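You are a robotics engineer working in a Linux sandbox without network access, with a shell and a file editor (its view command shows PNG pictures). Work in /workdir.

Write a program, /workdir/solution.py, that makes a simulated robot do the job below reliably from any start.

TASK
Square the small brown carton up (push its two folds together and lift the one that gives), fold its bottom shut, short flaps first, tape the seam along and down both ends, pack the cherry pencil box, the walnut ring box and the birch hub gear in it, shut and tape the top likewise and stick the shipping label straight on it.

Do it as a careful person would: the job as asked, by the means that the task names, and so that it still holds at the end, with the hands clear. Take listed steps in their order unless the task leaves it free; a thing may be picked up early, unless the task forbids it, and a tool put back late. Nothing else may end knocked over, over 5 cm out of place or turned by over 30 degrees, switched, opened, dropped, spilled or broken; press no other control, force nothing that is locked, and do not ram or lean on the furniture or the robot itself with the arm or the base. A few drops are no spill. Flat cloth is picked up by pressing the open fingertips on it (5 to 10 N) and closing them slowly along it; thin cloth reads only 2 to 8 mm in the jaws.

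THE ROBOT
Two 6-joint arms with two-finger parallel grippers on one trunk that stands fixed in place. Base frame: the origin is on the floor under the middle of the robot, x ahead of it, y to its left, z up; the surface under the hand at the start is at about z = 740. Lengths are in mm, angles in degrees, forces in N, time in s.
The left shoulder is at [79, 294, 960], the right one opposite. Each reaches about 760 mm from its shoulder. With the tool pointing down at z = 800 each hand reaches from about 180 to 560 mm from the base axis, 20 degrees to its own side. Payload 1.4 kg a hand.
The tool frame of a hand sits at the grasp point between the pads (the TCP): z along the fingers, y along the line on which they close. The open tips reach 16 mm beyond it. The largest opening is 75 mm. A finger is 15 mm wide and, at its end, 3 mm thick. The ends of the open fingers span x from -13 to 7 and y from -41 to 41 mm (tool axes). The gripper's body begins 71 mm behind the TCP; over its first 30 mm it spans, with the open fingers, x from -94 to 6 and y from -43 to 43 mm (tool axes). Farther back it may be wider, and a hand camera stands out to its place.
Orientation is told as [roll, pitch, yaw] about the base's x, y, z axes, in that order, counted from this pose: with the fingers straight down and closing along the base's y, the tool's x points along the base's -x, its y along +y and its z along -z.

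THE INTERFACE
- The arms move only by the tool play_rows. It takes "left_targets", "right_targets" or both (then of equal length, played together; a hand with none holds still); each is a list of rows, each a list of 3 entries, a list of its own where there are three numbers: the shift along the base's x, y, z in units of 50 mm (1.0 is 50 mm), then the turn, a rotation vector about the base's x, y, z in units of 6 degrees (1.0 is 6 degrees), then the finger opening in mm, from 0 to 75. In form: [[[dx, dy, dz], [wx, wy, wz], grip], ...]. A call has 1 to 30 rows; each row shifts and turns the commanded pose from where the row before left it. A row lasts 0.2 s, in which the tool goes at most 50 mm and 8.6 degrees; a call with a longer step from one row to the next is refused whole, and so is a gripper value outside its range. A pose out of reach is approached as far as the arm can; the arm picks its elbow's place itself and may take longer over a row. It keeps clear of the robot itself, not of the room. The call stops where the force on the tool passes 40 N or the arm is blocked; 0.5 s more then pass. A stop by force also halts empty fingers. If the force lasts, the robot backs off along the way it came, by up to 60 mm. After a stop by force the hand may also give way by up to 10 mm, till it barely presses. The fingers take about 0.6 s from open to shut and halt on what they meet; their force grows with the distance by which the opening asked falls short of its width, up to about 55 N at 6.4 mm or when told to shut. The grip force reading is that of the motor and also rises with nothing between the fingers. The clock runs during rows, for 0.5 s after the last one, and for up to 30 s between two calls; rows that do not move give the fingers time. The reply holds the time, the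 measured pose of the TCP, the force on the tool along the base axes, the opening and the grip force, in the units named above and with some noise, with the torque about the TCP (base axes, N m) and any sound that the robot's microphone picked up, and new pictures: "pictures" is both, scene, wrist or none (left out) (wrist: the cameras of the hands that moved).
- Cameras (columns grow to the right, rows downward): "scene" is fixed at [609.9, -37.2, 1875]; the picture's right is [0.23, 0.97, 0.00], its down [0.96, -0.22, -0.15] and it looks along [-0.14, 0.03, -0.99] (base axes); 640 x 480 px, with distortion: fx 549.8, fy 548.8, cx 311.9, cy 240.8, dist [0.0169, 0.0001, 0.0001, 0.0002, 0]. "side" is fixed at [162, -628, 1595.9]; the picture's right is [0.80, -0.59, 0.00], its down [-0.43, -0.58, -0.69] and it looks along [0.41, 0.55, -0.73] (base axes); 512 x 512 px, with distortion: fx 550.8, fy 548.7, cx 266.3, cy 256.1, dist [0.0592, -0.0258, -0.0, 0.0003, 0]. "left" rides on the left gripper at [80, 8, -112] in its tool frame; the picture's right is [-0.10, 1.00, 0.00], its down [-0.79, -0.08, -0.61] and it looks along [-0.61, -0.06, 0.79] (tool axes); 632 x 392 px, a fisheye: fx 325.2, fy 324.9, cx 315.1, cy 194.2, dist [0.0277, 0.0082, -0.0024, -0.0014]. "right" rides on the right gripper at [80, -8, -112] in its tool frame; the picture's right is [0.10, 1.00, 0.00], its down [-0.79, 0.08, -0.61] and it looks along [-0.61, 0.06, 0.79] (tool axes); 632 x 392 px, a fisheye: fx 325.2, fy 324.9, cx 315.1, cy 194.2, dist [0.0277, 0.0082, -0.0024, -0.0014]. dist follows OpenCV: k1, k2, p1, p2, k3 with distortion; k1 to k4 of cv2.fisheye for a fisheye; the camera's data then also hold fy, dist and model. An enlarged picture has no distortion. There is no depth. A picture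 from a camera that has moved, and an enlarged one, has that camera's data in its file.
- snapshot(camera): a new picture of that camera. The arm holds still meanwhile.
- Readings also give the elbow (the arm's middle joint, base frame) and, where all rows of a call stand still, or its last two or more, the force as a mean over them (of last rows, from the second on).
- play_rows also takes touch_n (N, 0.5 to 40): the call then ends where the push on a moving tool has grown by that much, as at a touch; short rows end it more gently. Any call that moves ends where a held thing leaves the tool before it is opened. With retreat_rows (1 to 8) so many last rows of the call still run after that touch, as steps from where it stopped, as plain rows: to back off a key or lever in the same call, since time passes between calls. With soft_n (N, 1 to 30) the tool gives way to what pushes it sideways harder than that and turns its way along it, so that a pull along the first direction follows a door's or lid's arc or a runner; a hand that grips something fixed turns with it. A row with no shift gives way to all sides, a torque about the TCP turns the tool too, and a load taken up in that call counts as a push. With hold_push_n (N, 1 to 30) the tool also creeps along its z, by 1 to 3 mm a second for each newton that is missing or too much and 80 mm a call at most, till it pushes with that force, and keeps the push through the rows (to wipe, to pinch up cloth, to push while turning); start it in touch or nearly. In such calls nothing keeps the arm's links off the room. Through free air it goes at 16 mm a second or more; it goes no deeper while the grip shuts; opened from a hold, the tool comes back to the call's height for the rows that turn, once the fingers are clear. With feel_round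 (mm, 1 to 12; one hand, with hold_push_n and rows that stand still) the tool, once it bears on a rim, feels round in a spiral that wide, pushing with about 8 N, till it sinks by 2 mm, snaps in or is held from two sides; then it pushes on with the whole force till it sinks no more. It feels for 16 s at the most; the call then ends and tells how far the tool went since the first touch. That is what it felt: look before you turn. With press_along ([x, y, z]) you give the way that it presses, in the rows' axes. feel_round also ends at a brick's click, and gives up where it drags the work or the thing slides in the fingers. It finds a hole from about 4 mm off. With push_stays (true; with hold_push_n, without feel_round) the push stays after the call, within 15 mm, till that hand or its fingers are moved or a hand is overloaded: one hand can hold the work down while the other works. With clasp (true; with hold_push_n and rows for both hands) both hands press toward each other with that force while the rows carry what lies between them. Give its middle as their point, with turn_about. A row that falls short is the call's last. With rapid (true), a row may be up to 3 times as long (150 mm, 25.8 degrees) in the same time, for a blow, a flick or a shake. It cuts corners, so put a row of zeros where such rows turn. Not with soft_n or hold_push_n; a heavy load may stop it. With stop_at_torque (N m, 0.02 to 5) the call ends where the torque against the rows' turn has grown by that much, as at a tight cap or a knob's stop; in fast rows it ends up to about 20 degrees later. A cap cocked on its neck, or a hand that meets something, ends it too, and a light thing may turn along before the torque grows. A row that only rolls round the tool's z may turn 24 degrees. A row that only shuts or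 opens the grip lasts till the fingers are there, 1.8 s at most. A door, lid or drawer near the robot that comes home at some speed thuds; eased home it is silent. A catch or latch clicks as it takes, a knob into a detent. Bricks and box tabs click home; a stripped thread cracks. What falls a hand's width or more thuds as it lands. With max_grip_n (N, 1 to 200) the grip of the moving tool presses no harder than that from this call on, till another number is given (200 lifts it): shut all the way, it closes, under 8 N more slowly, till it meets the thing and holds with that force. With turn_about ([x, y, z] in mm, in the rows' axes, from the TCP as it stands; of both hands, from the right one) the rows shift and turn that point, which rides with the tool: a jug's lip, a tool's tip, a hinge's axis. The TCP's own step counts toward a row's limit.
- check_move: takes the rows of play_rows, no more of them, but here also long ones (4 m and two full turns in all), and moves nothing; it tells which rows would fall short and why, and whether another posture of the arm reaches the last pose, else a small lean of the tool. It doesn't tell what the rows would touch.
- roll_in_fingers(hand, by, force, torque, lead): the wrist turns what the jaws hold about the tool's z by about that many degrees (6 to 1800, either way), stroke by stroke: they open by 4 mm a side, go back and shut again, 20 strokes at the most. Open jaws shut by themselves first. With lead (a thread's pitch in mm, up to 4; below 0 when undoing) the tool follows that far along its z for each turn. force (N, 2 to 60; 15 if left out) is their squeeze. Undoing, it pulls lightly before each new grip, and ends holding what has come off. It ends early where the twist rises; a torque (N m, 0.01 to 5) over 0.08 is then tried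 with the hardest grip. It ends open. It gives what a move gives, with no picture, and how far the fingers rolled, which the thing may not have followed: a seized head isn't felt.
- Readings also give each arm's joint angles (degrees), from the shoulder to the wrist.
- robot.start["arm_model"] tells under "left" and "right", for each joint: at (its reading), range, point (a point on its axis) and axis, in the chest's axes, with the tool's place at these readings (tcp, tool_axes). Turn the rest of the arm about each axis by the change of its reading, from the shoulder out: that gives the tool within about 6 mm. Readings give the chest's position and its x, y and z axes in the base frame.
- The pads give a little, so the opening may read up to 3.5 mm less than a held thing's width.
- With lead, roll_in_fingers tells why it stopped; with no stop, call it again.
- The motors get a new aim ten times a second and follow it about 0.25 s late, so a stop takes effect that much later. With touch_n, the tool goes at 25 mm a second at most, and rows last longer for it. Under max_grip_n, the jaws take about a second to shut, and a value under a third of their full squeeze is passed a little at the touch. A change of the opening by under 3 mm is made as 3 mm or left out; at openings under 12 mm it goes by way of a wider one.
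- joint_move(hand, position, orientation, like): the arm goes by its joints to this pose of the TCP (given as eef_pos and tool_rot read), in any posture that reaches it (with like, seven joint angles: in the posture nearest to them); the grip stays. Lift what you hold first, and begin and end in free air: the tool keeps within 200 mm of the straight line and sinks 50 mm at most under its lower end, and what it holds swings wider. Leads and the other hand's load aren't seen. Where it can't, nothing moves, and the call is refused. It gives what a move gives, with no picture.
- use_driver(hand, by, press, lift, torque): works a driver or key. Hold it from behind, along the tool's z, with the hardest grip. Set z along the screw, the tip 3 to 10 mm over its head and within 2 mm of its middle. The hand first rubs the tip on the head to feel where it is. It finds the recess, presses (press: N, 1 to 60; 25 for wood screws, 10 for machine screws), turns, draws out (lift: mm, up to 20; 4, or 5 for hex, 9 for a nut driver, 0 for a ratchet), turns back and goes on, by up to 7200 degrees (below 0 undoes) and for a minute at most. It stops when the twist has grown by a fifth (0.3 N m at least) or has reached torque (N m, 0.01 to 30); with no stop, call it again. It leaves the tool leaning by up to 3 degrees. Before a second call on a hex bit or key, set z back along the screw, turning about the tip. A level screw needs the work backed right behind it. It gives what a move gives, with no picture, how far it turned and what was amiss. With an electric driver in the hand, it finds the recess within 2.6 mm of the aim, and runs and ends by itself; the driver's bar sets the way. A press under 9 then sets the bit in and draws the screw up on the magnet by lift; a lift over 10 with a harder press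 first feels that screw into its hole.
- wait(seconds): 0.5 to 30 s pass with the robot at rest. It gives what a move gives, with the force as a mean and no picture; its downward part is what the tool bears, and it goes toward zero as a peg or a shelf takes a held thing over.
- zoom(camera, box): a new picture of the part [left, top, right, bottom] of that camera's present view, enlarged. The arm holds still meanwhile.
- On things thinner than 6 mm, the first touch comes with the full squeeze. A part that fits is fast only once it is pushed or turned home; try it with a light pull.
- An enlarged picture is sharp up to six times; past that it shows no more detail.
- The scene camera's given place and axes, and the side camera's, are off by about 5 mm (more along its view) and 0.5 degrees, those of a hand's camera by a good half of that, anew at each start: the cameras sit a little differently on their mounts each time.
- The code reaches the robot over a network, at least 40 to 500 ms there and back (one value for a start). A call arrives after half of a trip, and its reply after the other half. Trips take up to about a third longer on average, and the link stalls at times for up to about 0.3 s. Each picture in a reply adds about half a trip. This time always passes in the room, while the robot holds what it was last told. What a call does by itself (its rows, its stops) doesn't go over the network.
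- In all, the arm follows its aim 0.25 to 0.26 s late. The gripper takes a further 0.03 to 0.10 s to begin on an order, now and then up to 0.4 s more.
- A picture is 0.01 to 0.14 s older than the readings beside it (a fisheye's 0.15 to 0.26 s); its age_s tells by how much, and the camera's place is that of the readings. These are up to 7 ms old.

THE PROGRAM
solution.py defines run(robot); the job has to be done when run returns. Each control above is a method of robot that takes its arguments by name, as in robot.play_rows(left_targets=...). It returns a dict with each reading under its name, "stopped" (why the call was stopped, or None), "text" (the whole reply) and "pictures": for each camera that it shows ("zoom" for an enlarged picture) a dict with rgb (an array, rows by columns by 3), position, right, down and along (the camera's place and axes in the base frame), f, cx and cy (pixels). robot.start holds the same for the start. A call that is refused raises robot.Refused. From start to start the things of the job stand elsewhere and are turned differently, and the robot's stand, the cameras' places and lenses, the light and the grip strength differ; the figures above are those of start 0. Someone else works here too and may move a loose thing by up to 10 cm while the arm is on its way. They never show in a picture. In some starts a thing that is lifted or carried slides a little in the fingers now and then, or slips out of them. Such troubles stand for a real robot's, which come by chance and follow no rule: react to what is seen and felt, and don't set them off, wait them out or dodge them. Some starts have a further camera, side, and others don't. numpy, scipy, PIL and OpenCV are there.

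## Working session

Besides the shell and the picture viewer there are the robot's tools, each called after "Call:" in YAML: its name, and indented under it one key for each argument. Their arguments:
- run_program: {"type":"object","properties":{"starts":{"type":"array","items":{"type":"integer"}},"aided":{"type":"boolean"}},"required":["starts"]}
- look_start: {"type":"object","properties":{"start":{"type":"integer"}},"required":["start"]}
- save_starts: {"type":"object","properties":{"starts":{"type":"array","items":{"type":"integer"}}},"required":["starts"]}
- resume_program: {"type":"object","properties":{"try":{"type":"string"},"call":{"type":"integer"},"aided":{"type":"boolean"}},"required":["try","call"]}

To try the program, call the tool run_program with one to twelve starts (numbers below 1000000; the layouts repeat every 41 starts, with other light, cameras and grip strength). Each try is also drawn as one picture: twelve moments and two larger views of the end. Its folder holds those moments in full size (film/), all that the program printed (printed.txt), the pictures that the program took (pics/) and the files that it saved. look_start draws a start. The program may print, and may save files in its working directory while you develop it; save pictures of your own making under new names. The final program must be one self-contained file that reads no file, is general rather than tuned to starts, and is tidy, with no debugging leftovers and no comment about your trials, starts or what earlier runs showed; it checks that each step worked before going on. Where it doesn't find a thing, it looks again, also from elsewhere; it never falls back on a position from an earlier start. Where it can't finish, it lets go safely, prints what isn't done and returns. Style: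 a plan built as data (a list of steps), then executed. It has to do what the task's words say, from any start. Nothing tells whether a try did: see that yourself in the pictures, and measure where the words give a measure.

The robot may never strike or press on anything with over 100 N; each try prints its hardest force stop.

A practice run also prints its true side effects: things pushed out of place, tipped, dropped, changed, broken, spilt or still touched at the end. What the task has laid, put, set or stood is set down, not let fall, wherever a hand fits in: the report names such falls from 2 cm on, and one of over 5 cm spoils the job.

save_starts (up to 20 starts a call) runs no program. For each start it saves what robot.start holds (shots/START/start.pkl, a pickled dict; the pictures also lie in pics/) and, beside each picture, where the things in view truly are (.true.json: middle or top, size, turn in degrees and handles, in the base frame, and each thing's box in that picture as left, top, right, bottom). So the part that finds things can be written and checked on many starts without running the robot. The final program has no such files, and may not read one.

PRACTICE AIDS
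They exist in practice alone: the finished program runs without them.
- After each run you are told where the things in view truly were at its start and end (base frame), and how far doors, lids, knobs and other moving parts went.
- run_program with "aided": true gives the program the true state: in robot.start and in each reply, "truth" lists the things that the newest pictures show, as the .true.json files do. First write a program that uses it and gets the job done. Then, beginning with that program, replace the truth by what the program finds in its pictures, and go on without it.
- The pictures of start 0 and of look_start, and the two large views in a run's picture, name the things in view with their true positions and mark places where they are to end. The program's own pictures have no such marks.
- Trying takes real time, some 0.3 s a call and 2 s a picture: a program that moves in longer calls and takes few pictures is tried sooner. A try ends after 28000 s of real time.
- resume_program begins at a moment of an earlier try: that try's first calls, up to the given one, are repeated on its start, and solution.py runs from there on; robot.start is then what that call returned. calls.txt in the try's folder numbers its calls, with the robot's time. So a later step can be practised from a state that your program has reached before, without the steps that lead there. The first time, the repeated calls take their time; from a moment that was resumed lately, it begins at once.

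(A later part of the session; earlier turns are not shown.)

Call:
run_program:
  starts: [46,49,65,70,47,52,62,63,68,71,73,75]
  aided: true

```text
start 46: the program ran to its end; ended at 1289 s after 855 calls; force stops 0; side effects: none; picture: runs/102_start46/film.png
truly, at the start (base frame, mm): cherry pencil box middle [311.0, 231.0, 757.0], turned 133.0 degrees; small brown carton inside top [359.0, -48.0, 818.0], turned -82.0 degrees; walnut ring box middle [244.0, 106.0, 760.0], turned 24.0 degrees; birch hub gear middle [506.0, 179.0, 754.0], turned -45.0 degrees; shipping label middle [509.0, -378.0, 815.0], turned -66.0 degrees; small brown carton front bottom flap middle [315.0, -54.0, 742.0], turned to 0.0 degrees (shut 90.0, open 0.0); small brown carton back bottom flap middle [336.0, -203.0, 751.0], turned to 0.0 degrees (shut 90.0, open 0.0); small brown carton left bottom flap middle [314.0, -19.0, 748.0], turned to 0.0 degrees (shut 90.0, open 0.0); small brown carton back wall middle [424.0, -190.0, 751.0], turned to 178.0 degrees (shut 90.0, open 0.0); small brown carton left wall middle [398.0, -7.0, 748.0], turned to 2.0 degrees (shut 90.0, open 0.0); small brown carton right bottom flap middle [345.0, -237.0, 744.0], turned to -0.0 degrees (shut 90.0, open 0.0); small brown carton right wall middle [429.0, -225.0, 744.0], turned to 2.0 degrees (shut 90.0, open 0.0); small brown carton front top flap middle [491.0, -29.0, 742.0], turned to 0.0 degrees (shut 90.0, open 0.0); small brown carton left top flap middle [482.0, 5.0, 748.0], turned to 0.0 degrees (shut 90.0, open 0.0); small brown carton back top flap middle [512.0, -177.0, 751.0], turned to 0.0 degrees (shut 90.0, open 0.0); small brown carton right top flap middle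 [513.0, -212.0, 744.0], turned to -0.0 degrees (shut 90.0, open 0.0)
truly, at the end (base frame, mm): small brown carton middle [478.0, 10.0, 792.0], turned -39.0 degrees; cherry pencil box middle [428.0, -88.0, 764.0], turned 142.0 degrees; small brown carton inside top [429.0, -49.0, 748.0], turned -39.0 degrees; walnut ring box middle [453.0, -31.0, 764.0], turned -132.0 degrees; birch hub gear middle [500.0, -69.0, 761.0], turned -159.0 degrees; shipping label middle [448.0, -22.0, 845.0], turned 52.0 degrees; label feeder middle [533.0, -368.0, 777.0], turned -66.0 degrees; small brown carton back top flap middle [406.0, -81.0, 843.0], turned to 90.0 degrees (shut 90.0, open 0.0); small brown carton back wall middle [382.0, -110.0, 792.0], turned to 91.0 degrees (shut 90.0, open 0.0); small brown carton right top flap middle [486.0, -97.0, 839.0], turned to 90.0 degrees (shut 90.0, open 0.0); red tape gun middle [424.0, -550.0, 769.0], turned 4.0 degrees; small brown carton right wall middle [516.0, -121.0, 792.0], turned to 89.0 degrees (shut 90.0, open 0.0); small brown carton front top flap middle [453.0, -19.0, 843.0], turned to 90.3 degrees (shut 90.0, open 0.0); small brown carton left top flap middle [373.0, -3.0, 839.0], turned to 90.0 degrees (shut 90.0, open 0.0); small brown carton back bottom flap middle [406.0, -81.0, 742.0], turned to 90.0 degrees (shut 90.0, open 0.0); small brown carton left wall middle [343.0, 21.0, 792.0], turned to 89.0 degrees (shut 90.0, open 0.0)
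truly, parts that move: small brown carton front bottom flap turns from 90 (shut) to 0 (open) degrees: 0 at the start, -7.5 to 90.4 on the way, 90 at the end; small brown carton back bottom flap turns from 90 (shut) to 0 (open) degrees: 0 at the start, -23.4 to 90.3 on the way, 90 at the end; small brown carton left bottom flap turns from 90 (shut) to 0 (open) degrees: 0 at the start, -5.9 to 166.6 on the way, 89.7 at the end; small brown carton back wall turns from 90 (shut) to 0 (open) degrees: 178 at the start, 45 to 178 on the way, 91 at the end; small brown carton left wall turns from 90 (shut) to 0 (open) degrees: 2 at the start, 2 to 135 on the way, 89 at the end; small brown carton right bottom flap turns from 90 (shut) to 0 (open) degrees: -0 at the start, -5.6 to 103.2 on the way, 89.7 at the end; small brown carton right wall turns from 90 (shut) to 0 (open) degrees: 2 at the start, 2 to 135 on the way, 89 at the end; small brown carton front top flap turns from 90 (shut) to 0 (open) degrees: 0 at the start, -0.6 to 90.3 on the way, 90.3 at the end

start 49: the program ran to its end; ended at 1454 s after 800 calls; force stops 0; side effects: none; picture: runs/102_start49/film.png
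truly, at the start (base frame, mm): small brown carton middle [472.0, 98.0, 742.0], turned -81.0 degrees; cherry pencil box middle [526.0, 416.0, 757.0], turned -50.0 degrees; small brown carton inside top [428.0, 91.0, 818.0], turned -81.0 degrees; walnut ring box middle [428.0, 280.0, 760.0], turned 1.0 degrees; birch hub gear middle [625.0, 263.0, 754.0], turned -1.0 degrees; shipping label middle [689.0, -297.0, 815.0], turned -65.0 degrees; small brown carton left bottom flap middle [383.0, 120.0, 748.0], turned to 0.0 degrees (shut 90.0, open 0.0); small brown carton back bottom flap middle [408.0, -64.0, 751.0], turned to 0.0 degrees (shut 90.0, open 0.0); small brown carton front bottom flap middle [384.0, 84.0, 742.0], turned to 0.0 degrees (shut 90.0, open 0.0); small brown carton right bottom flap middle [417.0, -98.0, 744.0], turned to -0.0 degrees (shut 90.0, open 0.0); small brown carton left wall middle [467.0, 133.0, 748.0], turned to 2.0 degrees (shut 90.0, open 0.0); small brown carton back wall middle [496.0, -50.0, 751.0], turned to 178.0 degrees (shut 90.0, open 0.0); small brown carton left top flap middle [551.0, 146.0, 748.0], turned to 0.0 degrees (shut 90.0, open 0.0); small brown carton right wall middle [501.0, -85.0, 744.0], turned to 2.0 degrees (shut 90.0, open 0.0); small brown carton front top flap middle [560.0, 112.0, 742.0], turned to 0.0 degrees (shut 90.0, open 0.0); small brown carton back top flap middle [583.0, -36.0, 751.0], turned to 0.0 degrees (shut 90.0, open 0.0)
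truly, at the end (base frame, mm): small brown carton middle [482.0, 13.0, 792.0], turned -37.0 degrees; cherry pencil box middle [434.0, -83.0, 764.0], turned -38.0 degrees; small brown carton inside top [436.0, -48.0, 748.0], turned -37.0 degrees; walnut ring box middle [453.0, -26.0, 764.0], turned -39.0 degrees; birch hub gear middle [506.0, -61.0, 761.0], turned -67.0 degrees; shipping label middle [458.0, -15.0, 845.0], turned 53.0 degrees; small brown carton back top flap middle [413.0, -79.0, 843.0], turned to 90.0 degrees (shut 90.0, open 0.0); red tape gun middle [499.0, -421.0, 769.0], turned 4.0 degrees; small brown carton back wall middle [390.0, -110.0, 792.0], turned to 90.4 degrees (shut 90.0, open 0.0); small brown carton right top flap middle [495.0, -93.0, 839.0], turned to 90.0 degrees (shut 90.0, open 0.0); small brown carton right wall middle [526.0, -116.0, 792.0], turned to 89.6 degrees (shut 90.0, open 0.0); small brown carton left top flap middle [378.0, -4.0, 839.0], turned to 90.1 degrees (shut 90.0, open 0.0); small brown carton front top flap middle [459.0, -17.0, 843.0], turned to 90.3 degrees (shut 90.0, open 0.0); small brown carton back bottom flap middle [413.0, -79.0, 742.0], turned to 90.0 degrees (shut 90.0, open 0.0); small brown carton left wall middle [347.0, 19.0, 792.0], turned to 89.6 degrees (shut 90.0, open 0.0); small brown carton right bottom flap middle [495.0, -93.0, 745.0], turned to 89.7 degrees (shut 90.0, open 0.0)
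truly, parts that move: small brown carton left bottom flap turns from 90 (shut) to 0 (open) degrees: 0 at the start, -5.7 to 166.2 on the way, 89.7 at the end; small brown carton back bottom flap turns from 90 (shut) to 0 (open) degrees: 0 at the start, -23.3 to 90.3 on the way, 90 at the end; small brown carton front bottom flap turns from 90 (shut) to 0 (open) degrees: 0 at the start, -5.4 to 90.3 on the way, 90 at the end; small brown carton right bottom flap turns from 90 (shut) to 0 (open) degrees: -0 at the start, -5.4 to 104.7 on the way, 89.7 at the end; small brown carton left wall turns from 90 (shut) to 0 (open) degrees: 2 at the start, 2 to 135 on the way, 89.6 at the end; small brown carton back wall turns from 90 (shut) to 0 (open) degrees: 178 at the start, 45 to 178 on the way, 90.4 at the end; small brown carton left top flap turns from 90 (shut) to 0 (open) degrees: 0 at the start, -3.4 to 166 on the way, 90.1 at the end; small brown carton right wall turns from 90 (shut) to 0 (open) degrees: 2 at the start, 2 to 135 on the way, 89.6 at the end

start 65: the program ran to its end; ended at 1419 s after 805 calls; force stops 0; side effects: none; picture: runs/102_start65/film.png
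truly, at the start (base frame, mm): small brown carton middle [379.0, 68.0, 742.0], turned -104.0 degrees; cherry pencil box middle [303.0, 347.0, 757.0], turned 4.0 degrees; small brown carton inside top [336.0, 79.0, 818.0], turned -104.0 degrees; walnut ring box middle [493.0, 299.0, 760.0], turned 91.0 degrees; birch hub gear middle [586.0, 112.0, 754.0], turned 115.0 degrees; shipping label middle [609.0, -320.0, 815.0], turned -79.0 degrees; small brown carton back bottom flap middle [255.0, -55.0, 751.0], turned to 0.0 degrees (shut 90.0, open 0.0); small brown carton back wall middle [341.0, -77.0, 751.0], turned to 178.0 degrees (shut 90.0, open 0.0); small brown carton left bottom flap middle [305.0, 123.0, 748.0], turned to 0.0 degrees (shut 90.0, open 0.0); small brown carton front bottom flap middle [293.0, 90.0, 742.0], turned to 0.0 degrees (shut 90.0, open 0.0); small brown carton back top flap middle [427.0, -99.0, 751.0], turned to 0.0 degrees (shut 90.0, open 0.0); small brown carton left wall middle [387.0, 102.0, 748.0], turned to 2.0 degrees (shut 90.0, open 0.0); small brown carton front top flap middle [465.0, 46.0, 742.0], turned to 0.0 degrees (shut 90.0, open 0.0); small brown carton left top flap middle [470.0, 81.0, 748.0], turned to 0.0 degrees (shut 90.0, open 0.0)
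truly, at the end (base frame, mm): small brown carton middle [478.0, 9.0, 792.0], turned -40.0 degrees; cherry pencil box middle [431.0, -85.0, 764.0], turned -37.0 degrees; small brown carton inside top [429.0, -50.0, 748.0], turned -40.0 degrees; walnut ring box middle [450.0, -30.0, 764.0], turned 51.0 degrees; birch hub gear middle [503.0, -65.0, 761.0], turned 78.0 degrees; shipping label middle [456.0, -27.0, 845.0], turned -131.0 degrees; red tape gun middle [383.0, -461.0, 769.0], turned 31.0 degrees; small brown carton back top flap middle [408.0, -82.0, 843.0], turned to 89.9 degrees (shut 90.0, open 0.0); small brown carton back wall middle [383.0, -112.0, 792.0], turned to 91.8 degrees (shut 90.0, open 0.0); small brown carton right top flap middle [487.0, -99.0, 839.0], turned to 90.0 degrees (shut 90.0, open 0.0); small brown carton right wall middle [517.0, -123.0, 792.0], turned to 88.2 degrees (shut 90.0, open 0.0); small brown carton left top flap middle [375.0, -3.0, 838.0], turned to 91.1 degrees (shut 90.0, open 0.0); small brown carton front top flap middle [454.0, -20.0, 843.0], turned to 90.3 degrees (shut 90.0, open 0.0); label feeder middle [635.0, -315.0, 777.0], turned -79.0 degrees; small brown carton back bottom flap middle [408.0, -82.0, 742.0], turned to 90.0 degrees (shut 90.0, open 0.0); small brown carton left wall middle [344.0, 20.0, 792.0], turned to 88.2 degrees (shut 90.0, open 0.0)
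truly, parts that move: small brown carton back bottom flap turns from 90 (shut) to 0 (open) degrees: 0 at the start, -20.9 to 90.4 on the way, 90 at the end; small brown carton back wall turns from 90 (shut) to 0 (open) degrees: 178 at the start, 45 to 178 on the way, 91.8 at the end; small brown carton left bottom flap turns from 90 (shut) to 0 (open) degrees: 0 at the start, -6 to 167.8 on the way, 89.7 at the end; small brown carton front bottom flap turns from 90 (shut) to 0 (open) degrees: 0 at the start, -4.7 to 90.3 on the way, 90 at the end; small brown carton back top flap turns from 90 (shut) to 0 (open) degrees: 0 at the start, -1.2 to 90.4 on the way, 89.9 at the end; small brown carton left wall turns from 90 (shut) to 0 (open) degrees: 2 at the start, 2 to 135 on the way, 88.2 at the end; small brown carton front top flap turns from 90 (shut) to 0 (open) degrees: 0 at the start, -0.6 to 90.3 on the way, 90.3 at the end; small brown carton left top flap turns from 90 (shut) to 0 (open) degrees: 0 at the start, -1.5 to 168.3 on the way, 91.1 at the end

start 70: the program ran to its end; ended at 1549 s after 802 calls; force stops 0; side effects: none; picture: runs/102_start70/film.png
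truly, at the start (base frame, mm): small brown carton middle [342.0, 40.0, 742.0], turned -77.0 degrees; cherry pencil box middle [298.0, 224.0, 757.0], turned 175.0 degrees; small brown carton inside top [298.0, 29.0, 818.0], turned -77.0 degrees; walnut ring box middle [499.0, 233.0, 760.0], turned 175.0 degrees; birch hub gear middle [283.0, 375.0, 754.0], turned 165.0 degrees; shipping label middle [509.0, -252.0, 815.0], turned -83.0 degrees; small brown carton back bottom flap middle [290.0, -127.0, 751.0], turned to 0.0 degrees (shut 90.0, open 0.0); small brown carton front bottom flap middle [255.0, 19.0, 742.0], turned to 0.0 degrees (shut 90.0, open 0.0); small brown carton left bottom flap middle [251.0, 54.0, 748.0], turned to 0.0 degrees (shut 90.0, open 0.0); small brown carton back wall middle [377.0, -106.0, 751.0], turned to 178.0 degrees (shut 90.0, open 0.0); small brown carton right bottom flap middle [302.0, -160.0, 744.0], turned to -0.0 degrees (shut 90.0, open 0.0); small brown carton left wall middle [334.0, 74.0, 748.0], turned to 2.0 degrees (shut 90.0, open 0.0); small brown carton right wall middle [385.0, -140.0, 744.0], turned to 2.0 degrees (shut 90.0, open 0.0); small brown carton back top flap middle [463.0, -85.0, 751.0], turned to 0.0 degrees (shut 90.0, open 0.0); small brown carton front top flap middle [428.0, 61.0, 742.0], turned to 0.0 degrees (shut 90.0, open 0.0); small brown carton left top flap middle [416.0, 94.0, 748.0], turned to 0.0 degrees (shut 90.0, open 0.0)
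truly, at the end (base frame, mm): small brown carton middle [469.0, 26.0, 792.0], turned -39.0 degrees; cherry pencil box middle [428.0, -76.0, 764.0], turned -40.0 degrees; small brown carton inside top [421.0, -34.0, 748.0], turned -39.0 degrees; walnut ring box middle [454.0, -21.0, 766.0], turned 140.0 degrees; birch hub gear middle [501.0, -61.0, 761.0], turned 52.0 degrees; shipping label middle [408.0, -69.0, 845.0], turned -130.0 degrees; red tape gun middle [388.0, -460.0, 769.0], turned -10.0 degrees; small brown carton back top flap middle [401.0, -68.0, 843.0], turned to 90.2 degrees (shut 90.0, open 0.0); small brown carton back wall middle [377.0, -97.0, 792.0], turned to 92.4 degrees (shut 90.0, open 0.0); label feeder middle [535.0, -249.0, 777.0], turned -83.0 degrees; small brown carton right top flap middle [479.0, -84.0, 839.0], turned to 89.9 degrees (shut 90.0, open 0.0); small brown carton right wall middle [510.0, -107.0, 792.0], turned to 87.6 degrees (shut 90.0, open 0.0); small brown carton left top flap middle [367.0, 12.0, 838.0], turned to 91.8 degrees (shut 90.0, open 0.0); small brown carton left wall middle [336.0, 35.0, 792.0], turned to 87.6 degrees (shut 90.0, open 0.0); small brown carton front top flap middle [445.0, -4.0, 843.0], turned to 90.2 degrees (shut 90.0, open 0.0); small brown carton back bottom flap middle [401.0, -68.0, 742.0], turned to 90.0 degrees (shut 90.0, open 0.0)
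truly, parts that move: small brown carton back bottom flap turns from 90 (shut) to 0 (open) degrees: 0 at the start, -26 to 90.4 on the way, 90 at the end; small brown carton front bottom flap turns from 90 (shut) to 0 (open) degrees: 0 at the start, -5.3 to 90.3 on the way, 90 at the end; small brown carton left bottom flap turns from 90 (shut) to 0 (open) degrees: 0 at the start, -5.7 to 165.9 on the way, 89.7 at the end; small brown carton back wall turns from 90 (shut) to 0 (open) degrees: 178 at the start, 45 to 178 on the way, 92.4 at the end; small brown carton right bottom flap turns from 90 (shut) to 0 (open) degrees: -0 at the start, -5.7 to 97.2 on the way, 89.7 at the end; small brown carton left wall turns from 90 (shut) to 0 (open) degrees: 2 at the start, 2 to 135 on the way, 87.6 at the end; small brown carton right wall turns from 90 (shut) to 0 (open) degrees: 2 at the start, 2 to 135 on the way, 87.6 at the end; small brown carton back top flap turns from 90 (shut) to 0 (open) degrees: 0 at the start, -3.2 to 90.3 on the way, 90.2 at the end

start 47: the program ran to its end; ended at 1491 s after 798 calls; force stops 0; side effects: none; picture: runs/102_start47/film.png
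truly, at the start (base frame, mm): small brown carton middle [478.0, -82.0, 742.0], turned -47.0 degrees; cherry pencil box middle [651.0, 123.0, 757.0], turned -158.0 degrees; small brown carton inside top [445.0, -113.0, 818.0], turned -47.0 degrees; walnut ring box middle [491.0, 252.0, 760.0], turned -98.0 degrees; birch hub gear middle [512.0, 147.0, 754.0], turned 57.0 degrees; shipping label middle [740.0, -427.0, 815.0], turned -89.0 degrees; small brown carton left bottom flap middle [392.0, -115.0, 748.0], turned to 0.0 degrees (shut 90.0, open 0.0); small brown carton left wall middle [454.0, -57.0, 748.0], turned to 2.0 degrees (shut 90.0, open 0.0); small brown carton front bottom flap middle [413.0, -143.0, 742.0], turned to 0.0 degrees (shut 90.0, open 0.0); small brown carton left top flap middle [516.0, 1.0, 748.0], turned to 0.0 degrees (shut 90.0, open 0.0); small brown carton front top flap middle [543.0, -22.0, 742.0], turned to 0.0 degrees (shut 90.0, open 0.0); small brown carton back bottom flap middle [516.0, -253.0, 751.0], turned to 0.0 degrees (shut 90.0, open 0.0); small brown carton right bottom flap middle [542.0, -275.0, 744.0], turned to -0.0 degrees (shut 90.0, open 0.0); small brown carton back wall middle [580.0, -192.0, 751.0], turned to 178.0 degrees (shut 90.0, open 0.0); small brown carton back top flap middle [645.0, -131.0, 751.0], turned to 0.0 degrees (shut 90.0, open 0.0)
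truly, at the end (base frame, mm): small brown carton middle [489.0, 7.0, 792.0], turned -39.0 degrees; cherry pencil box middle [446.0, -96.0, 764.0], turned 143.0 degrees; small brown carton inside top [441.0, -53.0, 748.0], turned -39.0 degrees; birch hub gear middle [516.0, -74.0, 761.0], turned 20.0 degrees; shipping label middle [461.0, -19.0, 846.0], turned 52.0 degrees; small brown carton back top flap middle [418.0, -85.0, 843.0], turned to 89.9 degrees (shut 90.0, open 0.0); small brown carton back wall middle [394.0, -114.0, 792.0], turned to 91.3 degrees (shut 90.0, open 0.0); small brown carton right top flap middle [498.0, -101.0, 839.0], turned to 90.0 degrees (shut 90.0, open 0.0); red tape gun middle [505.0, -524.0, 769.0], turned 36.0 degrees; small brown carton right wall middle [528.0, -125.0, 792.0], turned to 88.7 degrees (shut 90.0, open 0.0); small brown carton left top flap middle [385.0, -7.0, 838.0], turned to 91.6 degrees (shut 90.0, open 0.0); small brown carton front top flap middle [465.0, -23.0, 843.0], turned to 90.3 degrees (shut 90.0, open 0.0); small brown carton back bottom flap middle [419.0, -85.0, 742.0], turned to 90.0 degrees (shut 90.0, open 0.0); small brown carton left wall middle [355.0, 17.0, 792.0], turned to 88.7 degrees (shut 90.0, open 0.0); small brown carton right bottom flap middle [498.0, -101.0, 745.0], turned to 89.7 degrees (shut 90.0, open 0.0)
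truly, parts that move: small brown carton left bottom flap turns from 90 (shut) to 0 (open) degrees: 0 at the start, -5.9 to 166.6 on the way, 89.7 at the end; small brown carton left wall turns from 90 (shut) to 0 (open) degrees: 2 at the start, 2 to 135 on the way, 88.7 at the end; small brown carton front bottom flap turns from 90 (shut) to 0 (open) degrees: 0 at the start, -3.6 to 90.4 on the way, 90 at the end; small brown carton left top flap turns from 90 (shut) to 0 (open) degrees: 0 at the start, -1.5 to 167.6 on the way, 91.6 at the end; small brown carton front top flap turns from 90 (shut) to 0 (open) degrees: 0 at the start, -0.4 to 90.3 on the way, 90.3 at the end; small brown carton back bottom flap turns from 90 (shut) to 0 (open) degrees: 0 at the start, -22.3 to 90.3 on the way, 90 at the end; small brown carton right bottom flap turns from 90 (shut) to 0 (open) degrees: -0 at the start, -5.3 to 103.2 on the way, 89.7 at the end; small brown carton back wall turns from 90 (shut) to 0 (open) degrees: 178 at the start, 45 to 178 on the way, 91.3 at the end

start 52: the program ran to its end; ended at 1268 s after 784 calls; force stops 0; side effects: none; picture: runs/102_start52/film.png
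truly, at the start (base frame, mm): cherry pencil box middle [286.0, 83.0, 757.0], turned -100.0 degrees; small brown carton inside top [421.0, -57.0, 818.0], turned -113.0 degrees; walnut ring box middle [389.0, 145.0, 760.0], turned 145.0 degrees; birch hub gear middle [576.0, 244.0, 754.0], turned 2.0 degrees; shipping label middle [646.0, -441.0, 815.0], turned -103.0 degrees; small brown carton back bottom flap middle [322.0, -177.0, 751.0], turned to 0.0 degrees (shut 90.0, open 0.0); small brown carton right bottom flap middle [311.0, -211.0, 744.0], turned to -0.0 degrees (shut 90.0, open 0.0); small brown carton front bottom flap middle [380.0, -39.0, 742.0], turned to 0.0 degrees (shut 90.0, open 0.0); small brown carton back wall middle [403.0, -212.0, 751.0], turned to 178.0 degrees (shut 90.0, open 0.0); small brown carton left bottom flap middle [398.0, -9.0, 748.0], turned to 0.0 degrees (shut 90.0, open 0.0); small brown carton right wall middle [389.0, -245.0, 744.0], turned to 2.0 degrees (shut 90.0, open 0.0); small brown carton left wall middle [476.0, -42.0, 748.0], turned to 2.0 degrees (shut 90.0, open 0.0); small brown carton back top flap middle [485.0, -247.0, 751.0], turned to 0.0 degrees (shut 90.0, open 0.0); small brown carton right top flap middle [468.0, -278.0, 744.0], turned to -0.0 degrees (shut 90.0, open 0.0); small brown carton front top flap middle [544.0, -109.0, 742.0], turned to 0.0 degrees (shut 90.0, open 0.0); small brown carton left top flap middle [554.0, -75.0, 748.0], turned to 0.0 degrees (shut 90.0, open 0.0)
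truly, at the end (base frame, mm): small brown carton middle [480.0, 5.0, 792.0], turned -39.0 degrees; cherry pencil box middle [435.0, -95.0, 764.0], turned -40.0 degrees; small brown carton inside top [431.0, -54.0, 748.0], turned -39.0 degrees; walnut ring box middle [460.0, -39.0, 765.0], turned 134.0 degrees; shipping label middle [454.0, -26.0, 845.0], turned 50.0 degrees; small brown carton back top flap middle [410.0, -87.0, 843.0], turned to 90.0 degrees (shut 90.0, open 0.0); small brown carton back wall middle [386.0, -116.0, 792.0], turned to 91.7 degrees (shut 90.0, open 0.0); small brown carton right top flap middle [489.0, -103.0, 839.0], turned to 89.9 degrees (shut 90.0, open 0.0); red tape gun middle [421.0, -568.0, 769.0], turned 22.0 degrees; small brown carton right wall middle [519.0, -126.0, 792.0], turned to 88.3 degrees (shut 90.0, open 0.0); small brown carton left top flap middle [376.0, -8.0, 839.0], turned to 90.0 degrees (shut 90.0, open 0.0); small brown carton front top flap middle [455.0, -24.0, 843.0], turned to 90.3 degrees (shut 90.0, open 0.0); small brown carton back bottom flap middle [410.0, -87.0, 742.0], turned to 90.0 degrees (shut 90.0, open 0.0); small brown carton left wall middle [346.0, 15.0, 792.0], turned to 88.3 degrees (shut 90.0, open 0.0); small brown carton right bottom flap middle [489.0, -103.0, 745.0], turned to 89.7 degrees (shut 90.0, open 0.0)
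truly, parts that move: small brown carton back bottom flap turns from 90 (shut) to 0 (open) degrees: 0 at the start, -26 to 90.3 on the way, 90 at the end; small brown carton right bottom flap turns from 90 (shut) to 0 (open) degrees: -0 at the start, -5.4 to 101.9 on the way, 89.7 at the end; small brown carton front bottom flap turns from 90 (shut) to 0 (open) degrees: 0 at the start, -2.3 to 90.3 on the way, 90 at the end; small brown carton back wall turns from 90 (shut) to 0 (open) degrees: 178 at the start, 45 to 178 on the way, 91.7 at the end; small brown carton left bottom flap turns from 90 (shut) to 0 (open) degrees: 0 at the start, -6.1 to 166 on the way, 89.7 at the end; small brown carton right wall turns from 90 (shut) to 0 (open) degrees: 2 at the start, 2 to 135 on the way, 88.3 at the end; small brown carton left wall turns from 90 (shut) to 0 (open) degrees: 2 at the start, 2 to 135 on the way, 88.3 at the end; small brown carton back top flap turns from 90 (shut) to 0 (open) degrees: 0 at the start, -2.6 to 90.3 on the way, 90 at the end

start 62: the program ran to its end; ended at 1822 s after 1008 calls; force stops 0; side effects: none; picture: runs/102_start62/film.png
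truly, at the start (base frame, mm): small brown carton middle [343.0, -37.0, 742.0], turned -65.0 degrees; cherry pencil box middle [534.0, 260.0, 757.0], turned -96.0 degrees; small brown carton inside top [302.0, -55.0, 818.0], turned -65.0 degrees; walnut ring box middle [360.0, 179.0, 760.0], turned -51.0 degrees; birch hub gear middle [577.0, 67.0, 754.0], turned 18.0 degrees; shipping label middle [653.0, -371.0, 815.0], turned -72.0 degrees; small brown carton back wall middle [406.0, -173.0, 751.0], turned to 178.0 degrees (shut 90.0, open 0.0); small brown carton back bottom flap middle [325.0, -210.0, 751.0], turned to 0.0 degrees (shut 90.0, open 0.0); small brown carton right bottom flap middle [344.0, -240.0, 744.0], turned to -0.0 degrees (shut 90.0, open 0.0); small brown carton left top flap middle [405.0, 31.0, 748.0], turned to 0.0 degrees (shut 90.0, open 0.0); small brown carton left wall middle [328.0, -5.0, 748.0], turned to 2.0 degrees (shut 90.0, open 0.0); small brown carton back top flap middle [486.0, -135.0, 751.0], turned to 0.0 degrees (shut 90.0, open 0.0); small brown carton front bottom flap middle [262.0, -74.0, 742.0], turned to 0.0 degrees (shut 90.0, open 0.0); small brown carton left bottom flap middle [251.0, -41.0, 748.0], turned to 0.0 degrees (shut 90.0, open 0.0); small brown carton front top flap middle [423.0, 1.0, 742.0], turned to 0.0 degrees (shut 90.0, open 0.0); red tape gun middle [417.0, -455.0, 769.0], turned -17.0 degrees
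truly, at the end (base frame, mm): small brown carton middle [473.0, 10.0, 792.0], turned -40.0 degrees; cherry pencil box middle [425.0, -87.0, 764.0], turned -38.0 degrees; small brown carton inside top [424.0, -49.0, 748.0], turned -40.0 degrees; walnut ring box middle [449.0, -31.0, 765.0], turned -134.0 degrees; birch hub gear middle [498.0, -68.0, 761.0], turned -71.0 degrees; shipping label middle [401.0, -74.0, 845.0], turned 50.0 degrees; red tape gun middle [418.0, -460.0, 769.0], turned -17.0 degrees; small brown carton back top flap middle [404.0, -83.0, 843.0], turned to 90.2 degrees (shut 90.0, open 0.0); small brown carton back wall middle [379.0, -112.0, 792.0], turned to 92.3 degrees (shut 90.0, open 0.0); small brown carton right top flap middle [482.0, -99.0, 839.0], turned to 89.9 degrees (shut 90.0, open 0.0); small brown carton right wall middle [512.0, -123.0, 792.0], turned to 87.7 degrees (shut 90.0, open 0.0); small brown carton left top flap middle [370.0, -3.0, 839.0], turned to 90.9 degrees (shut 90.0, open 0.0); small brown carton front top flap middle [449.0, -20.0, 843.0], turned to 90.2 degrees (shut 90.0, open 0.0); small brown carton left wall middle [340.0, 20.0, 792.0], turned to 87.7 degrees (shut 90.0, open 0.0); small brown carton back bottom flap middle [404.0, -83.0, 742.0], turned to 90.0 degrees (shut 90.0, open 0.0); small brown carton right bottom flap middle [482.0, -99.0, 745.0], turned to 89.7 degrees (shut 90.0, open 0.0)
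truly, parts that move: small brown carton back wall turns from 90 (shut) to 0 (open) degrees: 178 at the start, 45 to 178 on the way, 92.3 at the end; small brown carton back bottom flap turns from 90 (shut) to 0 (open) degrees: 0 at the start, -22.6 to 90.3 on the way, 90 at the end; small brown carton right bottom flap turns from 90 (shut) to 0 (open) degrees: -0 at the start, -5.6 to 102.3 on the way, 89.7 at the end; small brown carton left top flap turns from 90 (shut) to 0 (open) degrees: 0 at the start, -1.4 to 167.7 on the way, 90.9 at the end; small brown carton left wall turns from 90 (shut) to 0 (open) degrees: 2 at the start, 2 to 135 on the way, 87.7 at the end; small brown carton back top flap turns from 90 (shut) to 0 (open) degrees: 0 at the start, -1.8 to 90.4 on the way, 90.2 at the end; small brown carton front bottom flap turns from 90 (shut) to 0 (open) degrees: 0 at the start, -5.4 to 90.3 on the way, 90 at the end; small brown carton left bottom flap turns from 90 (shut) to 0 (open) degrees: 0 at the start, -5.9 to 166.1 on the way, 89.7 at the end

start 63: the program ran to its end; ended at 1361 s after 749 calls; force stops 0; side effects: none; picture: runs/102_start63/film.png
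truly, at the start (base frame, mm): small brown carton middle [445.0, 52.0, 742.0], turned -90.0 degrees; cherry pencil box middle [417.0, 385.0, 757.0], turned -13.0 degrees; small brown carton inside top [400.0, 52.0, 818.0], turned -90.0 degrees; walnut ring box middle [461.0, 268.0, 760.0], turned 17.0 degrees; birch hub gear middle [591.0, 228.0, 754.0], turned -50.0 degrees; shipping label middle [590.0, -333.0, 815.0], turned -90.0 degrees; small brown carton back bottom flap middle [356.0, -98.0, 751.0], turned to 0.0 degrees (shut 90.0, open 0.0); small brown carton left bottom flap middle [360.0, 87.0, 748.0], turned to 0.0 degrees (shut 90.0, open 0.0); small brown carton right bottom flap middle [360.0, -133.0, 744.0], turned to -0.0 degrees (shut 90.0, open 0.0); small brown carton front bottom flap middle [356.0, 52.0, 742.0], turned to 0.0 degrees (shut 90.0, open 0.0); small brown carton left wall middle [445.0, 87.0, 748.0], turned to 2.0 degrees (shut 90.0, open 0.0); small brown carton back wall middle [445.0, -98.0, 751.0], turned to 178.0 degrees (shut 90.0, open 0.0); small brown carton right wall middle [445.0, -133.0, 744.0], turned to 2.0 degrees (shut 90.0, open 0.0); small brown carton left top flap middle [530.0, 87.0, 748.0], turned to 0.0 degrees (shut 90.0, open 0.0); small brown carton front top flap middle [534.0, 52.0, 742.0], turned to 0.0 degrees (shut 90.0, open 0.0); small brown carton back top flap middle [534.0, -98.0, 751.0], turned to 0.0 degrees (shut 90.0, open 0.0)
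truly, at the end (base frame, mm): small brown carton middle [487.0, 13.0, 792.0], turned -40.0 degrees; small brown carton inside top [438.0, -46.0, 748.0], turned -40.0 degrees; walnut ring box middle [469.0, -32.0, 765.0], turned -43.0 degrees; birch hub gear middle [514.0, -73.0, 761.0], turned -100.0 degrees; shipping label middle [468.0, -24.0, 846.0], turned -130.0 degrees; red tape gun middle [442.0, -450.0, 769.0], turned 11.0 degrees; small brown carton back top flap middle [415.0, -77.0, 843.0], turned to 89.9 degrees (shut 90.0, open 0.0); small brown carton back wall middle [390.0, -106.0, 792.0], turned to 91.2 degrees (shut 90.0, open 0.0); small brown carton right top flap middle [494.0, -95.0, 839.0], turned to 90.0 degrees (shut 90.0, open 0.0); small brown carton right wall middle [524.0, -119.0, 792.0], turned to 88.8 degrees (shut 90.0, open 0.0); label feeder middle [616.0, -333.0, 777.0], turned -90.0 degrees; small brown carton left top flap middle [383.0, 1.0, 839.0], turned to 90.9 degrees (shut 90.0, open 0.0); small brown carton left wall middle [354.0, 26.0, 792.0], turned to 88.8 degrees (shut 90.0, open 0.0); small brown carton front top flap middle [463.0, -16.0, 843.0], turned to 90.3 degrees (shut 90.0, open 0.0); small brown carton back bottom flap middle [415.0, -77.0, 742.0], turned to 90.0 degrees (shut 90.0, open 0.0); small brown carton right bottom flap middle [494.0, -95.0, 745.0], turned to 89.7 degrees (shut 90.0, open 0.0)
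truly, parts that move: small brown carton back bottom flap turns from 90 (shut) to 0 (open) degrees: 0 at the start, -21.8 to 90.3 on the way, 90 at the end; small brown carton left bottom flap turns from 90 (shut) to 0 (open) degrees: 0 at the start, -6.1 to 165.9 on the way, 89.7 at the end; small brown carton right bottom flap turns from 90 (shut) to 0 (open) degrees: -0 at the start, -5.6 to 102.6 on the way, 89.7 at the end; small brown carton front bottom flap turns from 90 (shut) to 0 (open) degrees: 0 at the start, -6 to 90.4 on the way, 90 at the end; small brown carton left wall turns from 90 (shut) to 0 (open) degrees: 2 at the start, 2 to 135 on the way, 88.8 at the end; small brown carton back wall turns from 90 (shut) to 0 (open) degrees: 178 at the start, 45 to 178 on the way, 91.2 at the end; small brown carton right wall turns from 90 (shut) to 0 (open) degrees: 2 at the start, 2 to 135 on the way, 88.8 at the end; small brown carton left top flap turns from 90 (shut) to 0 (open) degrees: 0 at the start, -1.4 to 167.8 on the way, 90.9 at the end

start 68: the program ran to its end; ended at 1393 s after 798 calls; force stops 0; side effects: none; picture: runs/102_start68/film.png
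truly, at the start (base frame, mm): cherry pencil box middle [432.0, 290.0, 757.0], turned 179.0 degrees; small brown carton inside top [364.0, 0.0, 818.0], turned -79.0 degrees; walnut ring box middle [595.0, 243.0, 760.0], turned -118.0 degrees; birch hub gear middle [608.0, -50.0, 754.0], turned -132.0 degrees; shipping label middle [711.0, -433.0, 815.0], turned -117.0 degrees; small brown carton back bottom flap middle [349.0, -155.0, 751.0], turned to 0.0 degrees (shut 90.0, open 0.0); small brown carton right bottom flap middle [359.0, -189.0, 744.0], turned to -0.0 degrees (shut 90.0, open 0.0); small brown carton back wall middle [436.0, -139.0, 751.0], turned to 178.0 degrees (shut 90.0, open 0.0); small brown carton right wall middle [443.0, -173.0, 744.0], turned to 2.0 degrees (shut 90.0, open 0.0); small brown carton left bottom flap middle [318.0, 27.0, 748.0], turned to 0.0 degrees (shut 90.0, open 0.0); small brown carton back top flap middle [523.0, -122.0, 751.0], turned to 0.0 degrees (shut 90.0, open 0.0); small brown carton right top flap middle [526.0, -157.0, 744.0], turned to -0.0 degrees (shut 90.0, open 0.0); small brown carton left wall middle [401.0, 43.0, 748.0], turned to 2.0 degrees (shut 90.0, open 0.0); small brown carton front bottom flap middle [321.0, -8.0, 742.0], turned to 0.0 degrees (shut 90.0, open 0.0); small brown carton left top flap middle [485.0, 59.0, 748.0], turned to 0.0 degrees (shut 90.0, open 0.0); small brown carton front top flap middle [495.0, 25.0, 742.0], turned to 0.0 degrees (shut 90.0, open 0.0)
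truly, at the end (base frame, mm): small brown carton middle [483.0, 6.0, 792.0], turned -40.0 degrees; cherry pencil box middle [439.0, -98.0, 764.0], turned 140.0 degrees; small brown carton inside top [433.0, -53.0, 748.0], turned -40.0 degrees; birch hub gear middle [514.0, -82.0, 761.0], turned -99.0 degrees; shipping label middle [413.0, -85.0, 846.0], turned -131.0 degrees; small brown carton back top flap middle [412.0, -85.0, 843.0], turned to 90.2 degrees (shut 90.0, open 0.0); small brown carton back wall middle [387.0, -114.0, 792.0], turned to 91.8 degrees (shut 90.0, open 0.0); small brown carton right top flap middle [491.0, -103.0, 839.0], turned to 89.9 degrees (shut 90.0, open 0.0); small brown carton right wall middle [520.0, -126.0, 792.0], turned to 88.2 degrees (shut 90.0, open 0.0); small brown carton left top flap middle [379.0, -6.0, 839.0], turned to 90.9 degrees (shut 90.0, open 0.0); small brown carton front top flap middle [458.0, -23.0, 843.0], turned to 90.2 degrees (shut 90.0, open 0.0); red tape gun middle [494.0, -554.0, 769.0], turned -2.0 degrees; small brown carton back bottom flap middle [412.0, -85.0, 742.0], turned to 90.0 degrees (shut 90.0, open 0.0); small brown carton left wall middle [350.0, 18.0, 792.0], turned to 88.2 degrees (shut 90.0, open 0.0); small brown carton right bottom flap middle [491.0, -103.0, 745.0], turned to 89.7 degrees (shut 90.0, open 0.0)
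truly, parts that move: small brown carton back bottom flap turns from 90 (shut) to 0 (open) degrees: 0 at the start, -24.2 to 90.3 on the way, 90 at the end; small brown carton right bottom flap turns from 90 (shut) to 0 (open) degrees: -0 at the start, -5.4 to 104.7 on the way, 89.7 at the end; small brown carton back wall turns from 90 (shut) to 0 (open) degrees: 178 at the start, 45 to 178 on the way, 91.8 at the end; small brown carton right wall turns from 90 (shut) to 0 (open) degrees: 2 at the start, 2 to 135 on the way, 88.2 at the end; small brown carton left bottom flap turns from 90 (shut) to 0 (open) degrees: 0 at the start, -6 to 166.3 on the way, 89.7 at the end; small brown carton back top flap turns from 90 (shut) to 0 (open) degrees: 0 at the start, -1.2 to 90.4 on the way, 90.2 at the end; small brown carton right top flap turns from 90 (shut) to 0 (open) degrees: -0 at the start, -1.5 to 104.3 on the way, 89.9 at the end; small brown carton left wall turns from 90 (shut) to 0 (open) degrees: 2 at the start, 2 to 135 on the way, 88.2 at the end

start 71: the program ran to its end; ended at 1314 s after 810 calls; force stops 0; side effects: none; picture: runs/102_start71/film.png
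truly, at the start (base frame, mm): small brown carton middle [413.0, 12.0, 742.0], turned -92.0 degrees; cherry pencil box middle [391.0, 356.0, 757.0], turned 112.0 degrees; small brown carton inside top [368.0, 14.0, 818.0], turned -92.0 degrees; walnut ring box middle [403.0, 180.0, 760.0], turned 149.0 degrees; birch hub gear middle [524.0, 207.0, 754.0], turned -169.0 degrees; shipping label middle [641.0, -355.0, 815.0], turned -103.0 degrees; small brown carton back bottom flap middle [317.0, -134.0, 751.0], turned to 0.0 degrees (shut 90.0, open 0.0); small brown carton back wall middle [406.0, -138.0, 751.0], turned to 178.0 degrees (shut 90.0, open 0.0); small brown carton right bottom flap middle [320.0, -169.0, 744.0], turned to -0.0 degrees (shut 90.0, open 0.0); small brown carton front bottom flap middle [324.0, 16.0, 742.0], turned to 0.0 degrees (shut 90.0, open 0.0); small brown carton right wall middle [405.0, -173.0, 744.0], turned to 2.0 degrees (shut 90.0, open 0.0); small brown carton left bottom flap middle [329.0, 51.0, 748.0], turned to 0.0 degrees (shut 90.0, open 0.0); small brown carton left wall middle [414.0, 47.0, 748.0], turned to 2.0 degrees (shut 90.0, open 0.0); small brown carton back top flap middle [495.0, -141.0, 751.0], turned to 0.0 degrees (shut 90.0, open 0.0); small brown carton right top flap middle [490.0, -176.0, 744.0], turned to -0.0 degrees (shut 90.0, open 0.0); small brown carton front top flap middle [501.0, 8.0, 742.0], turned to 0.0 degrees (shut 90.0, open 0.0)
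truly, at the end (base frame, mm): small brown carton middle [480.0, 6.0, 792.0], turned -41.0 degrees; cherry pencil box middle [433.0, -91.0, 764.0], turned 140.0 degrees; small brown carton inside top [430.0, -52.0, 748.0], turned -41.0 degrees; walnut ring box middle [463.0, -37.0, 765.0], turned 136.0 degrees; birch hub gear middle [510.0, -76.0, 761.0], turned -159.0 degrees; shipping label middle [458.0, -31.0, 845.0], turned -132.0 degrees; small brown carton back top flap middle [408.0, -84.0, 843.0], turned to 90.0 degrees (shut 90.0, open 0.0); small brown carton back wall middle [383.0, -113.0, 792.0], turned to 91.8 degrees (shut 90.0, open 0.0); small brown carton right top flap middle [487.0, -102.0, 839.0], turned to 89.9 degrees (shut 90.0, open 0.0); small brown carton right wall middle [516.0, -126.0, 792.0], turned to 88.2 degrees (shut 90.0, open 0.0); small brown carton left top flap middle [377.0, -4.0, 839.0], turned to 90.6 degrees (shut 90.0, open 0.0); small brown carton front top flap middle [455.0, -22.0, 843.0], turned to 90.3 degrees (shut 90.0, open 0.0); small brown carton back bottom flap middle [408.0, -84.0, 742.0], turned to 90.0 degrees (shut 90.0, open 0.0); small brown carton left wall middle [347.0, 20.0, 792.0], turned to 88.2 degrees (shut 90.0, open 0.0); small brown carton right bottom flap middle [487.0, -102.0, 745.0], turned to 89.7 degrees (shut 90.0, open 0.0); red tape gun middle [570.0, -534.0, 769.0], turned 2.0 degrees
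truly, parts that move: small brown carton back bottom flap turns from 90 (shut) to 0 (open) degrees: 0 at the start, -23.1 to 90.3 on the way, 90 at the end; small brown carton back wall turns from 90 (shut) to 0 (open) degrees: 178 at the start, 45 to 178 on the way, 91.8 at the end; small brown carton right bottom flap turns from 90 (shut) to 0 (open) degrees: -0 at the start, -5.5 to 98 on the way, 89.7 at the end; small brown carton front bottom flap turns from 90 (shut) to 0 (open) degrees: 0 at the start, -5.5 to 90.3 on the way, 90 at the end; small brown carton right wall turns from 90 (shut) to 0 (open) degrees: 2 at the start, 2 to 135 on the way, 88.2 at the end; small brown carton left bottom flap turns from 90 (shut) to 0 (open) degrees: 0 at the start, -5.9 to 165.8 on the way, 89.7 at the end; small brown carton left wall turns from 90 (shut) to 0 (open) degrees: 2 at the start, 2 to 135 on the way, 88.2 at the end; small brown carton back top flap turns from 90 (shut) to 0 (open) degrees: 0 at the start, -2.8 to 90.4 on the way, 90 at the end

start 73: the program ran to its end; ended at 1457 s after 849 calls; force stops 0; side effects: none; picture: runs/102_start73/film.png
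truly, at the start (base frame, mm): small brown carton middle [351.0, 61.0, 742.0], turned -84.0 degrees; cherry pencil box middle [564.0, 316.0, 757.0], turned 171.0 degrees; small brown carton inside top [307.0, 56.0, 818.0], turned -84.0 degrees; walnut ring box middle [355.0, 384.0, 760.0], turned -7.0 degrees; birch hub gear middle [427.0, 275.0, 754.0], turned 149.0 degrees; shipping label middle [643.0, -340.0, 815.0], turned -88.0 degrees; small brown carton back bottom flap middle [279.0, -98.0, 751.0], turned to 0.0 degrees (shut 90.0, open 0.0); small brown carton front bottom flap middle [263.0, 51.0, 742.0], turned to 0.0 degrees (shut 90.0, open 0.0); small brown carton left bottom flap middle [263.0, 86.0, 748.0], turned to 0.0 degrees (shut 90.0, open 0.0); small brown carton back wall middle [367.0, -88.0, 751.0], turned to 178.0 degrees (shut 90.0, open 0.0); small brown carton right bottom flap middle [287.0, -132.0, 744.0], turned to -0.0 degrees (shut 90.0, open 0.0); small brown carton left wall middle [348.0, 96.0, 748.0], turned to 2.0 degrees (shut 90.0, open 0.0); small brown carton right wall middle [371.0, -124.0, 744.0], turned to 2.0 degrees (shut 90.0, open 0.0); small brown carton back top flap middle [456.0, -79.0, 751.0], turned to 0.0 degrees (shut 90.0, open 0.0); small brown carton front top flap middle [440.0, 70.0, 742.0], turned to 0.0 degrees (shut 90.0, open 0.0); small brown carton left top flap middle [432.0, 105.0, 748.0], turned to 0.0 degrees (shut 90.0, open 0.0)
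truly, at the end (base frame, mm): small brown carton middle [472.0, 8.0, 792.0], turned -40.0 degrees; cherry pencil box middle [430.0, -93.0, 764.0], turned 141.0 degrees; small brown carton inside top [423.0, -51.0, 748.0], turned -40.0 degrees; walnut ring box middle [453.0, -39.0, 765.0], turned -135.0 degrees; birch hub gear middle [501.0, -75.0, 761.0], turned 171.0 degrees; shipping label middle [644.0, -340.0, 815.0], turned -88.0 degrees; small brown carton back top flap middle [396.0, -89.0, 866.0], turned to 52.5 degrees (shut 90.0, open 0.0); red tape gun middle [422.0, -498.0, 767.0], turned 166.0 degrees; small brown carton back wall middle [376.0, -112.0, 792.0], turned to 91.3 degrees (shut 90.0, open 0.0); small brown carton right top flap middle [480.0, -100.0, 840.0], turned to 88.1 degrees (shut 90.0, open 0.0); small brown carton right wall middle [510.0, -123.0, 792.0], turned to 88.7 degrees (shut 90.0, open 0.0); small brown carton front top flap middle [452.0, -15.0, 866.0], turned to 53.3 degrees (shut 90.0, open 0.0); small brown carton left top flap middle [368.0, -4.0, 839.0], turned to 90.4 degrees (shut 90.0, open 0.0); small brown carton left wall middle [338.0, 19.0, 792.0], turned to 88.7 degrees (shut 90.0, open 0.0); small brown carton back bottom flap middle [401.0, -83.0, 742.0], turned to 90.0 degrees (shut 90.0, open 0.0); small brown carton right bottom flap middle [480.0, -100.0, 745.0], turned to 89.7 degrees (shut 90.0, open 0.0)
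truly, parts that move: small brown carton back bottom flap turns from 90 (shut) to 0 (open) degrees: 0 at the start, -21.8 to 90.3 on the way, 90 at the end; small brown carton front bottom flap turns from 90 (shut) to 0 (open) degrees: 0 at the start, -6.1 to 90.3 on the way, 90 at the end; small brown carton left bottom flap turns from 90 (shut) to 0 (open) degrees: 0 at the start, -5.9 to 165.6 on the way, 89.7 at the end; small brown carton back wall turns from 90 (shut) to 0 (open) degrees: 178 at the start, 45 to 178 on the way, 91.3 at the end; small brown carton right bottom flap turns from 90 (shut) to 0 (open) degrees: -0 at the start, -5.5 to 103.5 on the way, 89.7 at the end; small brown carton left wall turns from 90 (shut) to 0 (open) degrees: 2 at the start, 2 to 135 on the way, 88.7 at the end; small brown carton right wall turns from 90 (shut) to 0 (open) degrees: 2 at the start, 2 to 135 on the way, 88.7 at the end; small brown carton back top flap turns from 90 (shut) to 0 (open) degrees: 0 at the start, -2.4 to 90.4 on the way, 52.5 at the end

start 75: the program ran to its end; ended at 1263 s after 796 calls; force stops 1, the hardest at 40 N; side effects: none; picture: runs/102_start75/film.png
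truly, at the start (base frame, mm): small brown carton middle [447.0, 45.0, 742.0], turned -78.0 degrees; cherry pencil box middle [421.0, 404.0, 757.0], turned -54.0 degrees; small brown carton inside top [403.0, 36.0, 818.0], turned -78.0 degrees; walnut ring box middle [540.0, 277.0, 760.0], turned 8.0 degrees; birch hub gear middle [446.0, 253.0, 754.0], turned 85.0 degrees; shipping label middle [593.0, -303.0, 815.0], turned -86.0 degrees; small brown carton back bottom flap middle [391.0, -120.0, 751.0], turned to 0.0 degrees (shut 90.0, open 0.0); small brown carton front bottom flap middle [360.0, 27.0, 742.0], turned to 0.0 degrees (shut 90.0, open 0.0); small brown carton left bottom flap middle [357.0, 62.0, 748.0], turned to 0.0 degrees (shut 90.0, open 0.0); small brown carton right bottom flap middle [402.0, -153.0, 744.0], turned to -0.0 degrees (shut 90.0, open 0.0); small brown carton back wall middle [478.0, -101.0, 751.0], turned to 178.0 degrees (shut 90.0, open 0.0); small brown carton left wall middle [440.0, 80.0, 748.0], turned to 2.0 degrees (shut 90.0, open 0.0); small brown carton right wall middle [485.0, -136.0, 744.0], turned to 2.0 degrees (shut 90.0, open 0.0); small brown carton back top flap middle [565.0, -83.0, 751.0], turned to 0.0 degrees (shut 90.0, open 0.0); small brown carton front top flap middle [534.0, 64.0, 742.0], turned to 0.0 degrees (shut 90.0, open 0.0); small brown carton left top flap middle [523.0, 97.0, 748.0], turned to 0.0 degrees (shut 90.0, open 0.0)
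truly, at the end (base frame, mm): small brown carton middle [479.0, 5.0, 792.0], turned -40.0 degrees; cherry pencil box middle [434.0, -94.0, 764.0], turned -39.0 degrees; small brown carton inside top [430.0, -54.0, 748.0], turned -40.0 degrees; walnut ring box middle [462.0, -34.0, 765.0], turned -46.0 degrees; birch hub gear middle [504.0, -79.0, 761.0], turned -40.0 degrees; shipping label middle [461.0, -39.0, 845.0], turned -131.0 degrees; red tape gun middle [382.0, -405.0, 769.0], turned 8.0 degrees; small brown carton back top flap middle [409.0, -86.0, 843.0], turned to 90.0 degrees (shut 90.0, open 0.0); small brown carton back wall middle [385.0, -116.0, 792.0], turned to 91.9 degrees (shut 90.0, open 0.0); small brown carton right top flap middle [488.0, -103.0, 839.0], turned to 89.9 degrees (shut 90.0, open 0.0); small brown carton right wall middle [518.0, -127.0, 792.0], turned to 88.1 degrees (shut 90.0, open 0.0); small brown carton left top flap middle [376.0, -7.0, 839.0], turned to 89.9 degrees (shut 90.0, open 0.0); small brown carton front top flap middle [455.0, -24.0, 843.0], turned to 90.3 degrees (shut 90.0, open 0.0); label feeder middle [620.0, -301.0, 777.0], turned -86.0 degrees; small brown carton back bottom flap middle [409.0, -86.0, 742.0], turned to 90.0 degrees (shut 90.0, open 0.0); small brown carton right bottom flap middle [488.0, -103.0, 745.0], turned to 89.7 degrees (shut 90.0, open 0.0)
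truly, parts that move: small brown carton back bottom flap turns from 90 (shut) to 0 (open) degrees: 0 at the start, -23.1 to 90.3 on the way, 90 at the end; small brown carton front bottom flap turns from 90 (shut) to 0 (open) degrees: 0 at the start, -2.8 to 90.3 on the way, 90 at the end; small brown carton left bottom flap turns from 90 (shut) to 0 (open) degrees: 0 at the start, -6 to 165.4 on the way, 89.7 at the end; small brown carton right bottom flap turns from 90 (shut) to 0 (open) degrees: -0 at the start, -5.5 to 97 on the way, 89.7 at the end; small brown carton back wall turns from 90 (shut) to 0 (open) degrees: 178 at the start, 45 to 178 on the way, 91.9 at the end; small brown carton left wall turns from 90 (shut) to 0 (open) degrees: 2 at the start, 2 to 135 on the way, 88.1 at the end; small brown carton right wall turns from 90 (shut) to 0 (open) degrees: 2 at the start, 2 to 135 on the way, 88.1 at the end; small brown carton back top flap turns from 90 (shut) to 0 (open) degrees: 0 at the start, -2.6 to 90.3 on the way, 90 at the end
```

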